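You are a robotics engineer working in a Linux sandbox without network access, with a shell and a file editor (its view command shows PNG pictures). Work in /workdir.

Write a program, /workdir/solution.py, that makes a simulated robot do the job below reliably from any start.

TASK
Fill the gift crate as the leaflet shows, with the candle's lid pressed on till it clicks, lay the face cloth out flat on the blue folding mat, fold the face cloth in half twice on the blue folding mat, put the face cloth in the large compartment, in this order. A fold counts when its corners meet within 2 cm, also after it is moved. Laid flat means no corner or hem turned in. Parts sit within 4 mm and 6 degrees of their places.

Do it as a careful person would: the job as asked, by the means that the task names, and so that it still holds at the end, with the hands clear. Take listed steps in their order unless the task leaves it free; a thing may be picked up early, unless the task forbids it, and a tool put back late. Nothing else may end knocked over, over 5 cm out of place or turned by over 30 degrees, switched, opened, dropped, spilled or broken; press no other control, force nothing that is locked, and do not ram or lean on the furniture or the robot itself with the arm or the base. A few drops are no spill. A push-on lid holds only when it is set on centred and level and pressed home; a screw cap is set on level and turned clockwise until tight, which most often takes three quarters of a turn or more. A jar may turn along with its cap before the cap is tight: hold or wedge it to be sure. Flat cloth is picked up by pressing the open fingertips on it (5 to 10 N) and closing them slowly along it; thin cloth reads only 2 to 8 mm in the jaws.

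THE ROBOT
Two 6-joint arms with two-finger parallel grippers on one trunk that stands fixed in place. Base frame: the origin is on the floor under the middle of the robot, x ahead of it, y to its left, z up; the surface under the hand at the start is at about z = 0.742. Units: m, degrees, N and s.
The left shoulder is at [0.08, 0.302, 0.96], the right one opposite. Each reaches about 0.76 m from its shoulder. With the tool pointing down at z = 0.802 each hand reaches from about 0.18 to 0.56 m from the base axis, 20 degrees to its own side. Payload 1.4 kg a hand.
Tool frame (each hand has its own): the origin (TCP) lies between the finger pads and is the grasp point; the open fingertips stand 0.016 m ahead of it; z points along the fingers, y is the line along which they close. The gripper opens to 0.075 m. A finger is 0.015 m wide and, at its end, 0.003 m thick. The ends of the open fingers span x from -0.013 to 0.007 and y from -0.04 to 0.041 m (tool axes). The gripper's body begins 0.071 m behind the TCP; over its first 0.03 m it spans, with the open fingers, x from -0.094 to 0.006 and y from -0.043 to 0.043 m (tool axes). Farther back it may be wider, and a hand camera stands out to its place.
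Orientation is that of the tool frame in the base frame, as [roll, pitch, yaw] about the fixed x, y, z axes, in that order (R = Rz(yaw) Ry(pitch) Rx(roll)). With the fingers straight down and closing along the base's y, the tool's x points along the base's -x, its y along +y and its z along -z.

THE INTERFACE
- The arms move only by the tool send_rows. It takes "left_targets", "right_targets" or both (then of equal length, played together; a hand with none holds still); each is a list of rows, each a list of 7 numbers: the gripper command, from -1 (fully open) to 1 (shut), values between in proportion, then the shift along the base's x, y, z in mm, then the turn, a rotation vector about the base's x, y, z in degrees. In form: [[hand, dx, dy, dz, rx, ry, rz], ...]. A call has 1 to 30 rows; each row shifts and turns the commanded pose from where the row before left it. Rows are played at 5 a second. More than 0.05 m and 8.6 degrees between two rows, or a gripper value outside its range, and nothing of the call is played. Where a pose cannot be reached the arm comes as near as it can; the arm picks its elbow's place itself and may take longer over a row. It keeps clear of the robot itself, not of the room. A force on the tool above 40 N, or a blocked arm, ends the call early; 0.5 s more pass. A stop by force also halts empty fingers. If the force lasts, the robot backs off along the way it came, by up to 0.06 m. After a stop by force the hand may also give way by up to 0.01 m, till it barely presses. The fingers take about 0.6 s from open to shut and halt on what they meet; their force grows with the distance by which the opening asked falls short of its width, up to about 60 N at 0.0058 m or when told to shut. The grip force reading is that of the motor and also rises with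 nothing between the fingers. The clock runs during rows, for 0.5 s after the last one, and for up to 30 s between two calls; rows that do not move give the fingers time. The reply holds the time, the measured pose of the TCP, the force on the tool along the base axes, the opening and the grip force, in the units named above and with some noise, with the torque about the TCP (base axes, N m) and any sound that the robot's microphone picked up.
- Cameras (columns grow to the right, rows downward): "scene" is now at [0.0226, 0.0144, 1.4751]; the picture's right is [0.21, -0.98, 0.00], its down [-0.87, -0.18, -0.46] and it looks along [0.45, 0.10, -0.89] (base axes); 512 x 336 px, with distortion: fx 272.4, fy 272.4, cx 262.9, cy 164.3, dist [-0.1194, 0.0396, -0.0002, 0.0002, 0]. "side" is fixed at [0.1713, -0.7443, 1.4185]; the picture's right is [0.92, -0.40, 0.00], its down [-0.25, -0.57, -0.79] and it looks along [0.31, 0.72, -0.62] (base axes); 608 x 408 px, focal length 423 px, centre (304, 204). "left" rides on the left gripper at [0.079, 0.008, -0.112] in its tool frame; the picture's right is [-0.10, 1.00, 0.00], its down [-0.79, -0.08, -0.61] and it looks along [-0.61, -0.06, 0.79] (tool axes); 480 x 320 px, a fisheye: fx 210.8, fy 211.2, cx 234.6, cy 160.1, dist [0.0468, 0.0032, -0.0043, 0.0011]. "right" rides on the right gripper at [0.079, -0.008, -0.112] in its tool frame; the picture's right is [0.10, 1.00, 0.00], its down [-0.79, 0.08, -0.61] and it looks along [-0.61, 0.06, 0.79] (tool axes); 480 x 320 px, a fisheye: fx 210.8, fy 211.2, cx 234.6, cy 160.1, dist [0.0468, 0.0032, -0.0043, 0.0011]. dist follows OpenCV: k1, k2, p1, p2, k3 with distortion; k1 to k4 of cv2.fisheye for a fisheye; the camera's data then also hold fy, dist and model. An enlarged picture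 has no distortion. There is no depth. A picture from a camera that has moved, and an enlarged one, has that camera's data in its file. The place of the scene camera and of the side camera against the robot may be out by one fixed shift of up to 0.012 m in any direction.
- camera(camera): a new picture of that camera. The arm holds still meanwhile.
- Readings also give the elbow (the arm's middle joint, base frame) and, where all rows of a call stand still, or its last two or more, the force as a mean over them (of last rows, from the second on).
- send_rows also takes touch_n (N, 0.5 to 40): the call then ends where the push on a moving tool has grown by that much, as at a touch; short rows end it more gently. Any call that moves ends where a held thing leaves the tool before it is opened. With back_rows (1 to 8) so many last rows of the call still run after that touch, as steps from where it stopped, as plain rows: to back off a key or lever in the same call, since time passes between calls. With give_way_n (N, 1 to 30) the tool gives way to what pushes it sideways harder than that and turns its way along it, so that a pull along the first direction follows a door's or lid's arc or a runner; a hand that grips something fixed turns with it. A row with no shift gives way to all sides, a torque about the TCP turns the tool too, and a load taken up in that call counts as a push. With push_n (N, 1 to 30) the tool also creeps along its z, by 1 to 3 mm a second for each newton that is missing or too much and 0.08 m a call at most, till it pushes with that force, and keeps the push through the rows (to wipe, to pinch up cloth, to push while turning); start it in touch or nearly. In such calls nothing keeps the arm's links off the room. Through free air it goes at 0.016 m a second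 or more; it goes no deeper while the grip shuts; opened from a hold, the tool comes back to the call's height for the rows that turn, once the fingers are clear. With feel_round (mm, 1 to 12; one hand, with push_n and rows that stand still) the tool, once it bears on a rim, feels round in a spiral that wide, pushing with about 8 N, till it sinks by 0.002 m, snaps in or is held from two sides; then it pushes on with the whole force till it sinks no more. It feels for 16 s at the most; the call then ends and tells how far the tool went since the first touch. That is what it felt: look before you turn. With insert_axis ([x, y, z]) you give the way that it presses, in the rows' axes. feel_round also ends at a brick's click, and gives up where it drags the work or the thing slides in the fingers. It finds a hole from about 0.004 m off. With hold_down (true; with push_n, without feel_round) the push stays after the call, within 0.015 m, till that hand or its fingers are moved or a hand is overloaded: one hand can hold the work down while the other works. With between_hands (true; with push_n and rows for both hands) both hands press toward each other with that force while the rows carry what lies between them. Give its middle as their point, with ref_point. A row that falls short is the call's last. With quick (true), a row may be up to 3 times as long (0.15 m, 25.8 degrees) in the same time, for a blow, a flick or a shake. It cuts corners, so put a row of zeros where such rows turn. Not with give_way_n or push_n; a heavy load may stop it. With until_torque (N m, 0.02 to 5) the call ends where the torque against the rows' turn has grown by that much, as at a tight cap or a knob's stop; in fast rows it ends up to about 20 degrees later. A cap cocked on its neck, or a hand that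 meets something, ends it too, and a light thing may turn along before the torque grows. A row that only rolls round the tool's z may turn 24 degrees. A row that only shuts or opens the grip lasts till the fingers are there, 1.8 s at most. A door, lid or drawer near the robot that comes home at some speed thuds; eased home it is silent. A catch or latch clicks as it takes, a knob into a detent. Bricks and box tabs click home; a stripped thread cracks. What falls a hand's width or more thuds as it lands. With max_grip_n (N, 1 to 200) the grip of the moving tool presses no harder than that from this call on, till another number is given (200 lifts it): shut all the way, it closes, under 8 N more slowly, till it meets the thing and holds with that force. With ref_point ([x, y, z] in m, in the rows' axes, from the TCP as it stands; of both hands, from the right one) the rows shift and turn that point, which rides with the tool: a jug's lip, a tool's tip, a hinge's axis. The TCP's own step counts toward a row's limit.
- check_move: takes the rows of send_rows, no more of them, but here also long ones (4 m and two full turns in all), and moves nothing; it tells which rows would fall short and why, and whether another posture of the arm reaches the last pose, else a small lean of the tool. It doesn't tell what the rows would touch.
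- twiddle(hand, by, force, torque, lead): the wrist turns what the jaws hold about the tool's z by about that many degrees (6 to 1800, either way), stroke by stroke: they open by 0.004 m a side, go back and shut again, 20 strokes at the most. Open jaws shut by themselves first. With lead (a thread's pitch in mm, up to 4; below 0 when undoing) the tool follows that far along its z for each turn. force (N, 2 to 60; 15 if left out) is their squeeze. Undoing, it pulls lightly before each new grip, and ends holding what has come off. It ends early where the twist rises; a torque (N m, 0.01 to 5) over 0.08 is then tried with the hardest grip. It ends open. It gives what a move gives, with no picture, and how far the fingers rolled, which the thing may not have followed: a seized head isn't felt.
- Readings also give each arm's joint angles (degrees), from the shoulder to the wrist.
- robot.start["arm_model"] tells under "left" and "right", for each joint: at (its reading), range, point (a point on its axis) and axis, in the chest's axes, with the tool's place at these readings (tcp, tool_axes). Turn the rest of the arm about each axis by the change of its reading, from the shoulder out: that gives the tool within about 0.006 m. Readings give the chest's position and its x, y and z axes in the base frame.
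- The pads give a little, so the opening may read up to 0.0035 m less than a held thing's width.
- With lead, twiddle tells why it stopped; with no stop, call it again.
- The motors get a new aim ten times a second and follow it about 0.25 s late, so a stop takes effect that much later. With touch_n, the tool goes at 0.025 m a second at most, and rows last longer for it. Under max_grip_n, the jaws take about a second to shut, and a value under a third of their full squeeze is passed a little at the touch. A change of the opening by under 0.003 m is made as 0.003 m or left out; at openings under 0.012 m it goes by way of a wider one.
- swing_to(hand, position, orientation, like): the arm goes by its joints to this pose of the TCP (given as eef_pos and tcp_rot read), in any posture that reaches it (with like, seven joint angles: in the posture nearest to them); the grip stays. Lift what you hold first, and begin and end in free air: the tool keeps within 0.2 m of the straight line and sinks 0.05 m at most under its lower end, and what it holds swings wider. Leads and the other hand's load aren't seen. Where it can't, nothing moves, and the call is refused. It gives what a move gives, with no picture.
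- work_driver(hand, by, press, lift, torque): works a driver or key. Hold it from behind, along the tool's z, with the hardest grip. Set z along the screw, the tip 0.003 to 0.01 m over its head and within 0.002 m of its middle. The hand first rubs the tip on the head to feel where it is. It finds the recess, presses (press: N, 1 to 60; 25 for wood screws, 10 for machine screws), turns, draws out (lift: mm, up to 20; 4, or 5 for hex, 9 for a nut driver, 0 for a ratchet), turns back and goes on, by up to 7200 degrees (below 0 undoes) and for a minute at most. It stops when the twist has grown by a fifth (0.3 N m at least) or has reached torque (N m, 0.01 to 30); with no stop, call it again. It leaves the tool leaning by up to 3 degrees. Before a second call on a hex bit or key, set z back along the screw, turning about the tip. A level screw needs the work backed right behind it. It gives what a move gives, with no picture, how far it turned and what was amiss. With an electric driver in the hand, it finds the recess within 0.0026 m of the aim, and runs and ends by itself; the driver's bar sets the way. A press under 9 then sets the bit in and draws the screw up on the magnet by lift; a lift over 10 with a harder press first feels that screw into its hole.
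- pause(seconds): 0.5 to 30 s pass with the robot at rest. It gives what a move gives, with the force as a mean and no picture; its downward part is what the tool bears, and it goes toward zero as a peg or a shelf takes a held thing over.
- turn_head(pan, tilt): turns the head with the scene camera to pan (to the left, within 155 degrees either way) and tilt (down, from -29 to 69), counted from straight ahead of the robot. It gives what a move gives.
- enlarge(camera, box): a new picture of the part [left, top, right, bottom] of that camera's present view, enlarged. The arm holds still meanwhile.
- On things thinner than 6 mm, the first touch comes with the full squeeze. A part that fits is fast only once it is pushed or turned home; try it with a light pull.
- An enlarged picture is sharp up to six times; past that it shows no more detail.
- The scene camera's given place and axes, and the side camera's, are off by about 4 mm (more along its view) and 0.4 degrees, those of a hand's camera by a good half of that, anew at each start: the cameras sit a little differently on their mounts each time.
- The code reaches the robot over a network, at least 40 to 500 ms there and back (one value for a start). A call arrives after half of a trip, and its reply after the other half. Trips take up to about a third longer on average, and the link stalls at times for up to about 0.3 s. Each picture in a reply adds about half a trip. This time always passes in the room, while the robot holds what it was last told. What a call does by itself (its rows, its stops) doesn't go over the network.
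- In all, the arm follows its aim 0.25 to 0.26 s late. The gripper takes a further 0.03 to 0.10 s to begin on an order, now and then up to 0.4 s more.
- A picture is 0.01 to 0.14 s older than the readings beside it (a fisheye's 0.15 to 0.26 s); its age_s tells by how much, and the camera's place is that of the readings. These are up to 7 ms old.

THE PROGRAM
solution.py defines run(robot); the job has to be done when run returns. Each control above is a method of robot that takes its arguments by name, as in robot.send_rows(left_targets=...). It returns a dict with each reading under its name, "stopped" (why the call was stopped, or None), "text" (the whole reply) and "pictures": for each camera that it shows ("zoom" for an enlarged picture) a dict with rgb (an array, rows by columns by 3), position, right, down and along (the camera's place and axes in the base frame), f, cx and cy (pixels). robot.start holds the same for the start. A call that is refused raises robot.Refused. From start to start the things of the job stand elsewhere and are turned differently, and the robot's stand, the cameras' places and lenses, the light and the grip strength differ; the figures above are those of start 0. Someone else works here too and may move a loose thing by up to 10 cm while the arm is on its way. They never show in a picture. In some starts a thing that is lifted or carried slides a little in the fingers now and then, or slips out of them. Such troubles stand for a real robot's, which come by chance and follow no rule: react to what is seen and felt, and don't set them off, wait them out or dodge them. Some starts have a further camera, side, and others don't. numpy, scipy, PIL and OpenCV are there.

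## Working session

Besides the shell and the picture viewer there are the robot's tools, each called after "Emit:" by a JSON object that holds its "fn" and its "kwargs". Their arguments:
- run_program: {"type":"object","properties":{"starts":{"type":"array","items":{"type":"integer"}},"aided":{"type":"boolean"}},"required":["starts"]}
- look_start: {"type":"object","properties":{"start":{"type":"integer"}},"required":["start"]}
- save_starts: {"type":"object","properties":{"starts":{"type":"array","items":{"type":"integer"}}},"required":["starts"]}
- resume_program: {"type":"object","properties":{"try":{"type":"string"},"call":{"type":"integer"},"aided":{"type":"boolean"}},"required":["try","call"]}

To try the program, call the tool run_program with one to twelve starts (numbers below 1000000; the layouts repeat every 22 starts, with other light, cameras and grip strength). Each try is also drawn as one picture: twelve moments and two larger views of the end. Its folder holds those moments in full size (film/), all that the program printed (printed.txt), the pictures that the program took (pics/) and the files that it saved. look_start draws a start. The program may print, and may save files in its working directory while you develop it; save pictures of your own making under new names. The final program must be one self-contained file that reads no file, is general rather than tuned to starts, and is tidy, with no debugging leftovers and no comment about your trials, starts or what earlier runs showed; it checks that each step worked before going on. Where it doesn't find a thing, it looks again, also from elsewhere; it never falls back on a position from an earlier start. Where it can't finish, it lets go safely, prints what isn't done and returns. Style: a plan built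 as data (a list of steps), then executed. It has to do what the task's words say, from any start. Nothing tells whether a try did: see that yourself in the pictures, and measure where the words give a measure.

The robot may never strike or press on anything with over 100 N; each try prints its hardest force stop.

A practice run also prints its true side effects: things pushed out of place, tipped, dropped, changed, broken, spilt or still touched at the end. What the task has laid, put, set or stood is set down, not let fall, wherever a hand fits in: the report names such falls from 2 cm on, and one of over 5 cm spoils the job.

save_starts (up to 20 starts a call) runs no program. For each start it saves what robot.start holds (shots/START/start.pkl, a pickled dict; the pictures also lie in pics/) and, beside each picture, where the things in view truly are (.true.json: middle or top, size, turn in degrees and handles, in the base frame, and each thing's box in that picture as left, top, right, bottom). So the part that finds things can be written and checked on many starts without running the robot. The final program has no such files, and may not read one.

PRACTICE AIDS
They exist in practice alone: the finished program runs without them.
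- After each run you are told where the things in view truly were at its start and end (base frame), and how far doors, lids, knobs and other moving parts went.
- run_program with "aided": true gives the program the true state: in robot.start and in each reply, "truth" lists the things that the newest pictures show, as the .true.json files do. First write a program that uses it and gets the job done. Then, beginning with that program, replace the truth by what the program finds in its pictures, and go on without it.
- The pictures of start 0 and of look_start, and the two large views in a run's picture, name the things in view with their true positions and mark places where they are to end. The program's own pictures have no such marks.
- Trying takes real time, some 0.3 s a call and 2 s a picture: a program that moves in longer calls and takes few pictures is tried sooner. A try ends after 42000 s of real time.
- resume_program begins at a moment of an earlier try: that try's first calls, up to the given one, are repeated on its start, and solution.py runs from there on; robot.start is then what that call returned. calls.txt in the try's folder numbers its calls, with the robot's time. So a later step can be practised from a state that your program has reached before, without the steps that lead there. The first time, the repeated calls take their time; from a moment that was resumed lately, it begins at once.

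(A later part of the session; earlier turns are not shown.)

```bash
cd /workdir && wc src/*.py && cat dev/x.py
```

```text
   211    881   7479 src/a_geom.py
   242   1245  10634 src/b_view.py
   375   2597  20145 src/c_parts.py
   260   1367  12424 src/d_rig.py
   378   2950  20971 src/e_plan.py
   186   1088   9723 src/f_bench.py
   409   2598  23010 src/g_crate.py
   134    983   8033 src/h_outline.py
   513   3307  26764 src/i_cloth.py
    51    257   2140 src/j_main.py
  2759  17273 141323 total
from clothlog import *
def whole(rec,seconds=900,troubles=9,keep=None,extra=None):
    b=begin(rec,seconds,troubles); say=log_cloth(rec,b,False); B=S.Bench; w=rec.wrap
    if extra: extra(rec,b,say)
    for n in('spread','fold','stow'): w(S.Folder,n,pre=lambda f,*a,n=n:(rec.log(n.upper(),*a),save_state(rec,b)))
    for n in('by_two_corners','by_top_corners','by_one_corner','by_diagonal','by_tip'): w(S.Folder,n,pre=lambda f,*a,n=n:rec.log(' ',n,*[getattr(k,'__name__',k) for k in a],'len %.0f'%(1000*f.outline.longest_way()[1])))
    w(S.Outline,'fold_error',post=lambda r,*a:rec.log('  fold_error %.1f'%(1000*r)))
    w(S.Packer,'pack',pre=lambda k,n:save_state(rec,b))
    def once(r): S.Bench=B; return b
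    if keep:
        mp=S.make_plan; S.make_plan=lambda *a:[mp(*a)[i] for i in keep]
    S.Bench=once; S.run(rec)
CLOTH=(0,1,11,12,13,14)
def extra(rec,b,say):
    seize=S.Packer.seize; left={'lip balm','lotion','shower gel','bath salts','candle'}; rng=np.random.default_rng(START); count=[0]
    def seize2(k,part,carry):
        seize(k,part,carry); a=carry.arm; out=at_height(part.pose.p-a.chain.base,0)
        if part.name in left and norm(out)>.58 and count[0]<2:
            left.discard(part.name); count[0]+=1
            way=direction(bearing(out)+rng.uniform(-50,50)); R=about(np.cross(UP,way),rng.uniform(22,30))
            pose=Pose(part.pose.p+.02*UP,R@part.pose.R)
            k.rig.move({a.hand:[a.aim.raised(.02),pose@a.held.inv()]},.1); k.rig.grip({a.hand:a.opening+.02},rows=4); k.rig.move({a.hand:a.aim.raised(.05)},.1); k.rig.grip({a.hand:0},rows=3)
            rec.log('DROP',part.name,'from r %.3f'%norm(out)); raise Failed('the held thing left the tool')
    S.Packer.seize=seize2
    def pressed(r,self,control,**k):
        if 'insert_axis' in k: rec.log('  PUSH',np.round(k['insert_axis'],2),round(k['push_n'],1),'F',r['right_wrist_force'],'at',r['right_eef_pos'])
    rec.wrap(S.Rig,'call',post=pressed)
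    rec.wrap(S.Packer,'drag',pre=lambda k,p:rec.log(' DRAG',p.name,p.pose(p.middle).round(3),p.pose.R[:,2].round(2)))
@trial
def run(rec):
    whole(rec,1300,22,range(11),extra)
```

```bash
cd /workdir && cat src/g_crate.py
```

```text
# ---------------------------------------------------------------- filling the crate

@dataclass
class Fit:
    """Where a part belongs in its host's frame, how deep its seat is, how the hand may be tilted, the way in,
    and the force in newtons that presses it home.

    Each point of the way says how far the part's low edge is ahead of the side of the mouth and how deep in it,
    in millimetres, and the part's slant and yaw in degrees. The low edge dips in short of that side and is pushed
    against it, which the soft wrist allows; then the part is brought level.
    """
    host: str
    place: Pose
    depth: float
    tilts: tuple
    way: tuple
    force: float = 8


FITS = {
    "divider": Fit("crate", level((0.066, 0, CRATE_FLOOR), 90), 0.040, (-20, 30),
                   ((-2, 6, 5, 0), (6, 7, 5, 0), (6, 9, 1.5, 0), (6, 10, -1, 0),
                    (6, 11, -1.5, 1.2), (6, 12, -2, -1.2), (3, 15, -1, 0))),
    "insert": Fit("crate", level((0.1022, 0, CRATE_FLOOR), -90), 0.040, (0, 45),
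                  ((-4, 6, 5, 0), (4, 7, 5, 0), (4, 9, 1.5, 0), (3, 13, -1, 0))),
    "lid": Fit("candle", Pose((0, 0, 0.0365)), 0.0075, (15, 35), ((-3, 3.5, -12, 0), (1, 4.5, -12, 0), (2, 4.5, -4, 0), (1, 5.5, 0, 0)), 28),
    **{name: Fit("insert", Pose((x / 1000, 0, 0.012)), 0.014, (30, 40),
                 ((-0.15 * radius, 3.5, 18, 0), (2, 5.5, 18, 0), (3, 5.5, 18, 0), (3, 8, 0, 0)), 28 if name == "candle" else 8)
       for name, (x, radius) in HOLES.items()}}

GRIP_FORCE = 40
CRATE_LEEWAY = 0.043


class Packer:
    """Puts the parts in their places. The right hand seats them; what it can't take as it lies goes by way of the mat."""

    def __init__(self, bench):
        self.bench, self.rig, self.parts = bench, bench.rig, bench.parts
        self.presses = self.slides = self.failures = 0
        self.crate_spot = self.carry = None

    def pack(self, name):
        part, trouble = self.parts[name], None
        self.crate_spot = self.crate_spot or self.parts["crate"].pose
        self.rig.snapped, self.presses, self.slides, self.failures = False, 0, 0, 0
        for _ in range(20):
            try:
                if trouble:
                    self.free_hands()
                    self.bench.find(self.parts["crate"])
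                    self.bench.survey(self.parts["crate"], part)
                    self.bench.find(part, self.goal(part), mistrust=0.04 * min(self.failures - 1, 4))
                trouble = None
                if not self.is_home(part):
                    self.advance(part)
                if self.is_home(part):
                    part.seated_in = self.parts[FITS[name].host]
                    if part.round:
                        part.pose = self.goal(part).at_height(part.pose.p[2])
                    return
            except Failed as failure:
                trouble, self.failures = failure, self.failures + 1
                print(f"{name}: {trouble}")
        raise trouble or Failed(f"the {name} does not sit in its place")

    def goal(self, part):
        fit = FITS[part.name]
        return self.parts[fit.host].pose @ fit.place

    def entering(self, part, goal, onward, ahead, dip, slant, yaw=0):
        """The part's pose at a point of its way into the goal."""
        fit = FITS[part.name]
        turn = about(UP, yaw) @ about(np.cross(UP, onward), slant)
        edge = onward * part.half[0] * np.sign(fit.way[0][2])
        return Pose(goal.p + (fit.depth - dip / 1000) * UP + ahead / 1000 * onward + edge - turn @ edge, turn @ goal.R)

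    def entries(self, part, goal):
        """The part's poses right over the goal, ready to enter it with one or the other end first."""
        ways = [self.parts["crate"].pose.R[:, 0]] * 2 if part.round else [goal.R[:, 0], -goal.R[:, 0]]
        return stack([self.entering(part, goal, onward, 0, -10, FITS[part.name].way[0][2]) for onward in ways])

    def is_home(self, part):
        off, top = self.goal(part).inv() @ part.pose, 2 * part.middle
        if part.name == "lid":
            return self.rig.snapped and norm(off.p) < 0.009
        turn = 0 if part.round else abs(wrap(off.yaw, 180 if part.name == "divider" else 360))
        return norm(off(top) - top) < 0.0045 and abs(off.p[2]) < 0.0035 and max(off.lean, turn) < 4

    def stages(self, part):
        """Poses on a free spot of the mat that both hands reach well."""
        mat, things = self.bench.mat, self.bench.things(part)
        spots = mat([(x, y, 0) for x in np.arange(-0.11, 0.1, 0.02) for y in np.arange(-0.1, 0.1, 0.02)])
        room = np.min([thing.distance(spots + 0.01 * UP) for thing in things], 0)
        spot = spots[np.argmin(norm(spots[:, :2] - (0.37, 0)) - 3 * np.minimum(room, 0.11))]
        poses = [level(spot, yaw) for yaw in ([0] if part.round else range(0, 360, 60))]
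        if part.round and part.fallen:
            poses += [part.resting(spot, pose.R) for pose in resting_poses(part, True)[::4]]
        return poses

    def advance(self, part):
        """Takes the part one stretch toward its place, or first slides what is out of reach nearer."""
        bench, fit, crate = self.bench, FITS[part.name], self.parts["crate"]
        off = self.goal(part).inv() @ part.pose
        # the candle sits so tight that pulling it out again would take the insert along
        if part.round and norm(off.p[:2]) < 0.005 and off.p[2] < 0.7 * fit.depth and (self.presses < 2 or part.name == "candle"):
            self.press(part)
            return
        planner = Planner(part, bench.arms, bench.things(part), self.failures)
        if self.slide(crate, partial(self.cost_with_crate_at, part)):
            return
        if not (part.fallen and part.round) and self.slide(part, planner.cost_to_take):
            return
        if part.fallen and not part.round:
            self.stand_up(part, planner.hand_over())
            return
        goal = self.goal(part)
        carry = self.carry = planner.carry(goal, self.entries(part, goal), fit.tilts, self.stages(part))
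        if carry is None:
            self.drag(part)
            return
        self.pick(part, carry)
        self.presses = self.failures = 0
        if carry.final:
            self.seat(carry.arm, self.parts[fit.host].pose.inv() @ carry.place)
        else:
            self.set_down(carry.arm, carry.place)

    def cost_with_crate_at(self, part, pose):
        """How hard it is to seat the part with the crate at this pose. At full stretch a hand presses outward as well as down."""
        crate, arm = self.parts["crate"], self.bench.arms["right"]
        moved, candle = pose.p - self.crate_spot.p, pose @ FITS["insert"].place @ FITS["candle"].place
        if norm(moved) > CRATE_LEEWAY and pose is not crate.pose:
            return np.inf
        cost = pose.angle_to(crate.pose) / 3 + 200 * max(0, moved[1]) + 300 * max(0, norm((candle.p - arm.chain.base)[:2]) - 0.535)
        if part.name == "divider":
            goal = pose @ FITS[part.name].place
            cost += Planner(part, self.bench.arms, []).rate("right", goal, self.entries(part, goal))[0].min()
        return cost

    def approach(self, arm, part, grip, width):
        """Brings the hand over the grip and finds the part anew with the hand's own camera."""
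        tool = part.pose @ grip
        centres, radii, _ = HAND_BALLS[arm.hand]
        rise = part.pose(part.hull)[:, 2].max() + 0.015 - (tool(centres)[:, 2] - radii).min()
        self.bench.hover(arm, tool.raised(max(rise, 0.03)), width)
        view = self.rig.look(arm.hand, part.pose(part.hull) if part.round else None, 0.02)
        askew, things = np.abs(part.pose.R[2]).max() < 0.998, self.bench.things()
        leeway = doubt(4, 4 if part.round or askew else 2, 3 if askew else 0.3, 2 * part.shows_yaw(part.pose))
        if not self.bench.accept(part, track(view, part, part.pose, leeway, things)):
            # a picture from the head leaves open how far along its line of sight a part lies
            view, ray = self.rig.look(arm.hand), unit(part.pose(part.middle) - self.rig.head.pose.p)
            guesses = [part.pose.shifted(0.01 * step * ray) for step in range(-4, 6)]
            self.bench.accept(part, best_of(track(view, part, guess, leeway, things) for guess in guesses), SURE)
            raise Failed(f"the {part.name} is no longer where it was")
        tool = part.pose @ grip
        self.rig.guide(arm, [tool.raised(max(rise - 0.01, 0.02)), tool], ease=3)
        if norm(arm.pose.p - tool.p) > 0.007:
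            raise Failed(f"the hand did not get to the {part.name}")

    def slide(self, part, cost_at):
        """Draws the part over the table with shut fingertips, if that brings it into easier reach."""
        mat = Part("mat", "mat", [box(*1000 * MAT_HALF, (-5, 0))], pose=self.bench.mat)
        plan = plan_slide(part, self.bench.arms, self.bench.things(part) + [mat], cost_at, 3 * max(0.3, 1 + self.slides - self.failures))
        if plan is None:
            return False
        self.slides += 1
        arm, tool, shift, end = plan
        self.approach(arm, part, part.pose.inv() @ tool, 0.0)
        tool, way, steps = arm.aim, unit(shift), np.arange(0.003, 0.03, 0.001)
        gaps = hand_clearance(arm, stack([tool.shifted((step - 0.003) * way) for step in steps]), 0, [part])[0]
        bearing_down = tool.raised(-hooks_of(part)[2])
        drawn = bearing_down.shifted(shift + steps[np.argmax(gaps <= 0)] * way)
        self.rig.guide(arm, [bearing_down, drawn], 0.03 if part.round else 0.07, rows=2)
        short, eased = np.clip((drawn.p - arm.pose.p) @ way, 0, 0.015), drawn.shifted(-0.006 * way)
        self.rig.guide(arm, [drawn.shifted(short * way)] * 2 + [eased, eased.at_height(tool.p[2] + 0.035)], 0.07, rows=2)
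        likely, other = (part.pose, end) if part.round else (end, part.pose)
        self.bench.settle(part, likely)
        self.bench.find(part, other)
        return True

    def drag(self, part):
        """Shuts the jaws on a fallen part, even askew, and drags it toward the free spot of the mat; failing that, slides it nearer."""
        plan = part.round and plan_drag(part, self.bench.arms, self.bench.things(part), self.stages(part)[0].p)
        if not plan:
            shoulders = np.array([arm.chain.base for arm in self.bench.arms.values()])
            if self.slide(part, lambda pose: 400 * norm(pose(part.middle) - shoulders).min()):
                return
            raise Failed(f"there is no way to take the {part.name} as it lies")
        arm, width, tool, shift = plan
        self.approach(arm, part, part.pose.inv() @ tool, width)
        self.rig.grip({arm.hand: 0.0}, max_grip_n=GRIP_FORCE)
        self.rig.guide(arm, [arm.aim.raised(0.003), arm.aim.shifted(shift + 0.003 * UP)], 0.07, ease=2)
        self.rig.grip({arm.hand: width})
        self.rig.guide(arm, arm.aim.raised(0.05))
        self.bench.settle(part, part.pose.shifted(shift))
        self.bench.find(part)

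    def stand_up(self, part, carries):
        """Takes up the fallen divider or insert, passes it to the other hand in the air, and stands it on the mat."""
        if carries is None:
            raise Failed(f"there is no way to take the {part.name} as it lies")
        bench, (giving, taking) = self.bench, carries
        giver, taker = giving.arm, taking.arm
        self.carry = replace(giving, place=Pose(R=about(EX, roll_of(part))))
        self.pick(part, replace(giving, grip=giving.grip.shifted(-0.003 * part.pose.R[2])))
        bench.hover(giver, giving.place @ giver.held.inv())
        self.measure_load(giver, self.rig.look(giver.hand), 3, slack=3)
        self.rig.guide(giver, giving.place @ giver.held.inv(), ease=2)
        part.pose = giver.pose @ giver.held
        tool = part.pose @ taking.grip
        bench.travel({giver.hand: giver.aim, taker.hand: tool.shifted(-0.06 * tool.R[:, 2])}, {taker.hand: min(taking.hold.width + 0.039, FULL_OPENING)})
        self.rig.guide(taker, tool, ease=3)
        self.seize(part, taking)
        self.carry, giver.load = taking, None
        self.rig.grip({giver.hand: FULL_OPENING})
        self.rig.guide(giver, giver.aim.shifted(-0.05 * giver.aim.R[:, 2]))
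        bench.travel({taker.hand: taker.aim})
        self.put_aside(taker)
        bench.find(part)

    def pick(self, part, carry):
        self.approach(carry.arm, part, carry.grip, carry.hold.width + carry.hold.spare)
        self.seize(part, carry)

    def seize(self, part, carry):
        arm, hold = carry.arm, carry.hold
        self.rig.grip({arm.hand: 0.0}, max_grip_n=GRIP_FORCE)
        if not max(hold.width - 0.008, 0.0015) < arm.opening < hold.width + 0.004:
            raise Failed(f"the jaws did not close on the {part.name}")
        # the jaws centre the part and turn it square to themselves
        slack = (part.pose @ carry.grip).twist_to(arm.pose) * (1, 0, 1, 0, 1, 0)
        arm.load, arm.held = part, carry.grip.nudged(slack).inv()

    def measure_load(self, arm, view, leeway, slack=0.8, aloft=True):
        """Finds how the load truly lies in the jaws. It can slide along the pads and turn about their normal, aloft even by much."""
        part, axes = arm.load, arm.pose.R
        if arm.opening < 0.0015:
            raise Failed(f"the {part.name} has slipped out of the jaws")
        guess = arm.pose @ arm.held
        swing = np.r_[np.cross(axes[:, 1], guess(part.middle) - arm.pose.p), axes[:, 1]] * np.radians(1)
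        freedoms = np.array([np.r_[axes[:, 0], 0, 0, 0] / 1000, np.r_[axes[:, 2], 0, 0, 0] / 1000, swing])
        slack = doubt(slack, slack, 0.6 * slack, 0 if part.round else slack)

        def fitted(sizes, sag=0, turn=0):
            start = displaced(part, guess, np.r_[-sag * axes[2, ::2], turn] @ freedoms)
            return track(view, part, start, freedoms.T @ np.diag(np.square(sizes)) @ freedoms + slack, self.bench.things())

        near, far = fitted(np.multiply(leeway, (1, 1, 1.5))), fitted(np.minimum(np.multiply(leeway, (3, 3, 9)), 9))
        if aloft and leeway and max(near.quality, far.quality) < (0.63 if part.round else 0.56):
            far = best_of(fitted((3, 3, 5), sag, turn) for sag in (0, 9, 18) for turn in range(-24, 25, 12))
        sighting = far if far.quality > near.quality + 0.12 else near
        if sighting.quality > 0.4:
            arm.held = arm.pose.inv() @ sighting.pose
        part.pose = arm.pose @ arm.held

    def sight(self, arm, place, leeway, host=None, aloft=True):
        """Measures the load in the jaws, and the host under it. Returns whether the host is where it was."""
        part, things, found = arm.load, self.bench.things(), True
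        hull = (arm.pose @ arm.held)(part.hull)
        around = place.p + np.array([(x, y, 0.012) for x in (-0.025, 0.025) for y in (-0.045, 0.045)])
        view = self.rig.look(arm.hand, np.r_[hull, around] if part.round else None, 0.01)
        edge_on = part.name == "divider"
        self.measure_load(arm, view, 0 if edge_on else leeway, aloft=aloft)
        if host:
            uncertainty = doubt(1.5 * leeway, 0.75 * leeway, 0.2, 0 if host.round else leeway / 2)
            sighting = track(view, host, host.pose, uncertainty, things)
            if sighting.quality < SURE:
                farther = track(view, host, host.pose, uncertainty + doubt(5, 0, 2 * host.round, 0), things)
                sighting = farther if farther.quality > max(sighting.quality, LIKELY) + 0.12 else sighting
            found = sighting.quality > LIKELY
            if found:
                crate = self.parts["crate"]
                self.bench.settle(crate, crate.pose.shifted(sighting.pose.p - host.pose.p))
                self.bench.settle(host, sighting.pose)
        if edge_on:
            view = self.rig.look("scene", np.r_[hull, place(part.hull)], 0.04)
            if host and found:
                view.pose = host.pose @ track(view, host, host.pose, doubt(2, 0, 0, 0.5), things).pose.inv() @ view.pose
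            self.measure_load(arm, view, max(leeway, 1.5), 0.3 if host else 1.5, aloft)
        return found

    def set_down(self, arm, place):
        self.bench.hover(arm, place.raised(0.02) @ arm.held.inv())
        self.sight(arm, place, 1.5)
        self.rig.guide(arm, [place.raised(height) @ arm.held.inv() for height in (0.012, -0.0005)], 0.05, ease=2)
        self.let_go(arm)

    def let_go(self, arm):
        """Opens the jaws as far as there is room, and rises clear of what they held."""
        part, tool = arm.load, arm.pose
        part.pose, arm.load = tool @ arm.held, None
        widths = np.minimum(arm.opening + np.array([0.016, 0.012, 0.009, 0.006]), FULL_OPENING)
        things = self.bench.things() if part.holes else self.bench.things(part)
        room = hand_clearance(arm, stack([tool] * len(widths)), widths, things)[0]
        self.rig.grip({arm.hand: widths[np.argmax(np.minimum(room, 0.001))]})
        self.rig.guide(arm, tool.raised(part.pose(part.hull)[:, 2].max() + 0.01 - tool(TIP)[2]))

    def free_hands(self):
        """After a mishap: sets down what is still held, and lifts both hands clear."""
        self.rig.call("pause", seconds=0.5)
        for arm in self.bench.arms.values():
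            if arm.load and arm.opening < 0.0015:
                arm.load.pose, arm.load = None, None
            if not arm.load and arm.width == 0:
                self.rig.grip({arm.hand: min(arm.opening + 0.012, FULL_OPENING)})
            if arm.pose.p[2] < 0.88:
                self.rig.move({arm.hand: arm.aim.raised(0.88 - arm.pose.p[2])}, 0.12)
            self.rig.take_bearings(arm)
        for arm in self.bench.arms.values():
            if arm.load:
                self.put_aside(arm)

    def put_aside(self, arm):
        """Sets the load down on the free spot of the mat, the same way up as it was to be carried."""
        spot = self.stages(arm.load)[0].p
        places = stack([arm.load.resting(spot, about(UP, yaw) @ self.carry.place.R) for yaw in range(0, 360, 10)])
        costs = awkwardness(arm, places @ arm.held.inv(), arm.opening + 0.016, self.bench.things(arm.load), 0.02)
        self.set_down(arm, places[costs.argmin()])

    def seat(self, arm, place):
        """Lines the load up by eye over its place in the host's frame, and works it in from a slant."""
        part, fit, rig = arm.load, FITS[arm.load.name], self.rig
        host, rear = self.parts[fit.host], self.parts["crate"].pose.R[:, 0]
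        onward = rear if part.round else (host.pose @ place).R[:, 0] * (1 if arm.held.R[0, 0] > 0 else -1)
        back, _, slant, _ = fit.way[0]

        def tool(*point):
            return self.entering(part, host.pose @ place, onward, *point) @ arm.held.inv()

        def sunk():
            self.sight(arm, host.pose @ place, 1 if part.round else 2, None if host.round else host, aloft=False)
            off = (host.pose @ place).inv() @ part.pose
            high = off.p[2] + (0 if part.round else np.abs(off.R[2, :2]) @ part.half[:2])
            return (fit.depth - high) * (norm(off.p[:2]) < 0.008)

        self.bench.hover(arm, tool(back, -18, slant))
        if not self.sight(arm, host.pose @ place, 2, host):
            raise Failed(f"the {host.name} is no longer where it was")
        for attempt in range(6):
            last = stack([tool(0, 1000 * fit.depth - 3, 0)])
            if arm.margin(last)[0] < 0.3 or np.min(hand_clearance(arm, last, arm.opening, self.bench.things(part))) < -0.0035:
                raise Failed(f"the {part.name} has shifted too far in the jaws")
            aside = 0.0004 * attempt * direction(137 * attempt)
            for _ in range(3):
                rig.guide(arm, tool(back, -5, slant).shifted(aside), 0.06, ease=3)
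                rig.come_to_rest(arm)
                self.sight(arm, host.pose @ place, 0.7, host)
                if norm((part.pose.p - tool(back, -5, slant)(arm.held.p) - aside)[:2]) < 0.0015:
                    break
            rig.guide(arm, [tool(*point).shifted(aside) for point in fit.way], 0.04, rows=2, rest=1)
            if sunk() > (0.002 if host.round else 0.003):
                bias = (0.0005 * onward + 0.0012 * rear) * (not host.round)
                rig.guide(arm, tool(0, 1000 * fit.depth + 1.5, 0).shifted(bias), 0.05, ease=2)
                if sunk() > max(fit.depth - 0.006, 0.003):
                    break
            rig.guide(arm, arm.aim.raised(tool(0, -10, 0).p[2] - arm.aim.p[2]), 0.08, ease=2)
            self.sight(arm, host.pose @ place, 2, host)
        else:
            raise Failed(f"the {part.name} did not go in")
        self.let_go(arm)
        if host.round:
            self.press(part)
        else:
            self.inspect(part)

    def press(self, part):
        """Presses on the part's top with shut fingertips, toward its high side."""
        arm = self.bench.arms["right"]
        top = part.pose(2 * part.middle) - 0.07 * at_height(part.pose.R[:, 2], 0)
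        out = bearing(top - arm.chain.base)
        axes = [attitude(out, tilt, roll) for tilt in range(10, 41, 5) for roll in range(-90, 91, 30)]
        tools = stack([Pose(top - R @ TIP, R) for R in axes])
        things = self.bench.things(part, self.parts["candle"])
        tool = tools[np.argmin(awkwardness(arm, tools.raised(-0.008), 0, things, 0.03) + 20 * tools.R[:, 2, 2])]
        self.approach(arm, part, part.pose.inv() @ tool, 0.0)
        tool, (way, share) = arm.aim, arm.way_to_press()
        self.rig.play({arm.hand: []}, 20, push_n=share * (FITS[part.name].force + 2 * min(self.presses, 2)), insert_axis=way.tolist())
        self.presses += 1
        self.rig.move({arm.hand: arm.aim.at_height(tool.p[2] + 0.05)}, 0.1)
        self.rig.take_bearings(arm)
        self.inspect(part)

    def review(self, part):
        """Finds how the part and all that it sits in truly lie; returns whether the part shows."""
        guesses, lean = [level(at_height(part.pose.p, TABLE_Z), part.pose.yaw)], 0
        if part.name in FITS:
            self.review(self.parts[FITS[part.name].host])
            goal = self.goal(part)
            guesses, lean = ([guesses[0].at_height(goal.p[2])], 0) if part.seated_in else ([goal, part.pose], 1.5)
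        if part.round and part.seated_in:
            return True
        return self.bench.accept(part, self.bench.close_look(part, guesses, doubt(2.5, lean, lean, 0 if part.round else 1)))

    def inspect(self, part):
        self.bench.travel({})
        if not self.review(part):
            raise Failed(f"the {part.name} is not seen in its place")

    def confirm(self):
        """Checks that all that was packed still shows in its place."""
        crate, things = self.parts["crate"], self.bench.things()
        self.bench.find(crate)
        view = self.rig.look("scene", crate.pose(crate.hull), 0.035)
        astray = [part.name for part in map(self.parts.get, FITS) if track(view, part, part.pose, doubt(1.5, 1.5, 1, 0), things).quality < 0.33]
        if astray:
            raise Failed("out of place: " + ", ".join(astray))
```

```bash
cd /workdir && cat src/f_bench.py
```

```text
# ---------------------------------------------------------------- the workplace

PARKED = {hand: Pose((0.26, 0.50 * SIDE[hand], 0.95), attitude(0, 10)) for hand in HANDS}
HEAD_TILT = 54
SURE, LIKELY = 0.68, 0.5

# hand poses for calibration: offset from the mat's middle (y toward the hand's side), inward heading, tilt
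CALIBRATION = (((-0.02, 0.16, 0.14), 40, 10), ((0.06, 0.16, 0.12), 0, 25), ((0.11, 0.16, 0.12), 35, 35),
               ((0.0, 0.15, 0.12), 95, 15), ((-0.07, 0.15, 0.12), 40, 25))


class Bench:
    """Knows what stands where on the table, and takes the hands about among it."""

    def __init__(self, robot):
        self.rig = Rig(robot)
        self.arms = self.rig.arms
        self.parts = make_parts()
        self.fixtures = {"trunk": Part("trunk", "", [box((0, 160), 420, (700, 970))], pose=Pose()),
                         "holder": Part("holder", "", [box(45, 25, (0, 17))], holes=[box(50, 7, (5, 30))]),
                         "leaflet": Part("leaflet", "white", [box(3, 210, (0, 300))]),
                         "heap": Part("heap", "cloth", [cylinder(90, (0, 35)), cylinder(60, (0, 55))])}
        self.mat = None

    def things(self, *but):
        return [thing for thing in (*self.parts.values(), *self.fixtures.values())
                if thing.pose is not None and thing not in but]

    def find_mat(self):
        """Finds the mat and fixes the head camera's seat by its grid. Returns points of bare table."""
        rig = self.rig
        rig.move(PARKED)
        table = CHART[100:350:10, 80:620:10].reshape(-1, 3) + TABLE_Z * UP
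        for pan in (0, 15, -15):
            whole = rig.turn_head(pan, HEAD_TILT)
            rig.balance("scene", whole, table)
            rough = rough_mat(whole)
            if rough is None:
                continue
            view = rig.look("scene", rough([(x, y, 0) for x in (-0.18, 0.18) for y in (-0.19, 0.19)]))
            camera = locate_camera(view, rough, 0.015, 1.5)
            if camera is not None:
                seen = view.reported @ camera.inv() @ rough
                self.mat = level(view.on_plane(view.project(seen.p), MAT_Z), seen.yaw)
                rig.head_seat = view.reported.inv() @ self.mat @ rough.inv() @ camera
                self.note_fixtures(rig.place_camera("scene", whole))
                return table[whole.lookup(shrink(whole.mask("table"), 5), whole.project(table))]
        raise Failed("the folding mat is not to be seen")

    def note_fixtures(self, view):
        foot = leaflet_foot(view, self.mat)
        self.fixtures["leaflet"].pose = foot and foot @ Pose(R=about(EY, 15))
        cloth = CHART[largest_blob(shrink(chart_of(view, view.mask("cloth"), TABLE_Z + 0.02), 5))]
        self.fixtures["heap"].pose = level(at_height(cloth.mean(0), TABLE_Z)) if len(cloth) else None

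    def calibrate(self):
        """Ties the head camera and both arms to the mat's grid."""
        table = self.find_mat()
        for index, (offset, heading, tilt) in enumerate(CALIBRATION * 2):
            poses = {}
            for hand, arm in self.arms.items():
                pose = Pose(self.mat(np.multiply(offset, (1, SIDE[hand], 1 + index // 5 * 0.3))),
                            attitude(-heading * SIDE[hand], tilt))
                nearer = stack([pose.shifted(-0.01 * step * EX) for step in range(20)])
                poses[hand] = nearer[np.argmax(arm.margin(nearer) > 5)]
            self.rig.move(poses, ease=4)
            for hand, arm in self.arms.items():
                view = self.rig.look(hand)
                if index == 0:
                    self.rig.balance(hand, view, table)
                camera = locate_camera(view, self.mat)
                if camera is not None:
                    arm.learn(camera)
            if index >= 4 and all(len(arm.sightings) >= 4 for arm in self.arms.values()):
                return
        raise Failed("the hand cameras can't make out the mat's grid")

    def travel(self, targets, widths=None, ease=0):
        """Takes the hands over everything to their targets; a hand with no target is parked."""
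        paths = {}
        for hand, arm in self.arms.items():
            target = targets.get(hand, PARKED[hand])
            if hand in targets or norm(target.p - arm.aim.p) > 0.01:
                paths[hand] = plan_way(arm, target, self.things(arm.load))
        stopped = paths and self.rig.move(paths, ease=ease, widths=widths)
        if stopped:
            raise Failed(f"a hand was stopped on its way: {stopped}")

    def hover(self, arm, pose, width=None):
        """Takes the hand to the pose and lets it come to rest there."""
        self.travel({arm.hand: pose}, {arm.hand: arm.width if width is None else width}, ease=4)
        self.rig.come_to_rest(arm)

    def settle(self, part, pose):
        """Notes the part's pose; what is seated in it goes along."""
        for other in self.parts.values():
            if other.seated_in is part:
                self.settle(other, pose @ part.pose.inv() @ other.pose)
        part.pose = pose

    def close_look(self, part, poses, leeway=None):
        """The best sighting of the part near one of the poses in an enlarged picture from the head."""
        view = self.rig.look("scene", poses[0](part.hull), 0.035)
        leeway = doubt(5, 1, 0, 4 * part.shows_yaw(poses[0])) if leeway is None else leeway
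        return best_of(track(view, part, pose, leeway, self.things()) for pose in poses)

    def accept(self, part, sighting, least=LIKELY):
        """Notes where the part is if the sighting is good enough; returns whether it is."""
        good = sighting is not None and sighting.quality > least
        if good:
            self.settle(part, sighting.pose)
        return good

    def tiles(self, x=0.12):
        return [self.rig.look("scene", self.mat([(x, y + 0.2, 0), (x, y - 0.2, 0), (x + 0.24, y, 0.03), (x - 0.27, y, 0)]))
                for y in (0.38, 0, -0.38)]

    def outlooks(self):
        """Sets of pictures of the table: from the head, from the head turned to each side, and from the hands."""
        self.travel({})
        yield self.tiles() + self.tiles(-0.08)
        yield [self.rig.look("scene")]
        for hand, side in SIDE.items():
            self.travel({hand: Pose((0.36, 0.05 * side, 0.95), attitude(0, 20))})
            self.rig.turn_head(35 * side, HEAD_TILT)
            views = [self.rig.look("scene", (x, 0.58 * side, TABLE_Z), 0.16) for x in (0.35, 0.65)]
            self.rig.turn_head(0, HEAD_TILT)
            yield views
        for heading in (-25, 25):
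            self.travel({hand: Pose((0.5, 0.3 * side, 0.93), attitude(heading * side, 10)) for hand, side in SIDE.items()})
            views = [self.rig.look(hand) for hand in HANDS]
            self.travel({})
            yield views

    def search(self, part, views):
        """Close sightings of whatever may be the part in these pictures."""
        others = self.things(part)
        if part.name == "divider" and self.fixtures["holder"].pose:
            blinds = self.things(part, self.parts["crate"])
            rough = [pose for fallen in (False, True) for pose in rough_poses(views, part, blinds, fallen)[:1]]
            return [fit_patch(self.rig.look("scene", pose(part.hull), 0.06), part, pose, others) for pose in rough]
        rough = []
        for fallen in (False,) if part.name in ("crate", "lid") else (False, True):
            spotted = sorted(filter(None, (spot(view, part, others, fallen) for view in views)), key=lambda sighting: -sighting.evidence)
            rough += [sighting.pose for sighting in spotted if sighting.quality > 0.35][:2]
        if part.name == "crate":
            return [self.close_look(part, [pose]) for pose in rough]
        return [fit_edges(self.rig.look("scene", pose(part.hull), 0.045), part, pose, others) for pose in rough]

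    def find(self, part, *guesses, mistrust=0.0):
        """Looks for the part where it was, then at the guesses and all over the table, any way up.

        Mistrust makes it look longer, and counts against sightings that leave the part where it was.
        """
        def judged(sighting):
            unmoved = part.pose is not None and norm(sighting.pose(part.middle) - part.pose(part.middle)) < 0.012
            return replace(sighting, quality=sighting.quality - mistrust * unmoved)

        self.travel({})
        best = part.pose and judged(self.close_look(part, [part.pose]))
        if self.accept(part, best, SURE):
            return
        best = best_of([best] + [judged(self.close_look(part, [pose])) for pose in guesses])
        for views in self.outlooks():
            best = best_of([best, *map(judged, self.search(part, views))])
            if self.accept(part, best, 0.6 + mistrust):
                return
        if not self.accept(part, best, LIKELY - mistrust):
            raise Failed(f"the {part.name} is not to be seen")

    def survey(self, *but):
        """Brings the poses of the crate and the loose parts up to date."""
        self.travel({})
        views = self.tiles()
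        loose = [part for part in self.parts.values() if not part.seated_in and part not in but]
        # a part that stands behind another shows more surely once the other is known
        for _ in range(2):
            loose = [part for part in loose
                     if not self.accept(part, best_of(spot(view, part, self.things()) for view in views), SURE)]
        for part in loose:
            if part.pose is None or self.close_look(part, [part.pose]).quality < 0.35:
                self.find(part)
        holder = self.fixtures["holder"]
        holder.pose = holder.pose or self.parts["divider"].pose.at_height(TABLE_Z)
```

```bash
cd /workdir
cp -r src src_046b; (time L="[13,1]" python3 dev/mock.py 0 | grep -v HIT) 2>&1 | tail -30
```

```text
13 [1 2]  SLIDE crate right [-107.6    0.3   30. ] [ 0.21 -0.05 -0.98] [-42.   0.   0.] to [ 0.488 -0.38   0.74 ] 0
13 [16 33]  SLIDE insert right [19.8  2.9 20. ] [ 0.8  -0.19 -0.57] [-97.1 -70.5   0. ] to [ 0.688 -0.534  0.74 ] -163
13 [123 273]  SLIDE lid right [ 7.8 14.9 13. ] [ 0.8   0.28 -0.54] [ -0. -60.   0.] to [ 0.719 -0.137  0.74 ] -7
13 clock 336 cpu 16.5
1 clock 294 cpu 12.7

real	0m29.819s
user	0m29.363s
sys	0m0.380s
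```

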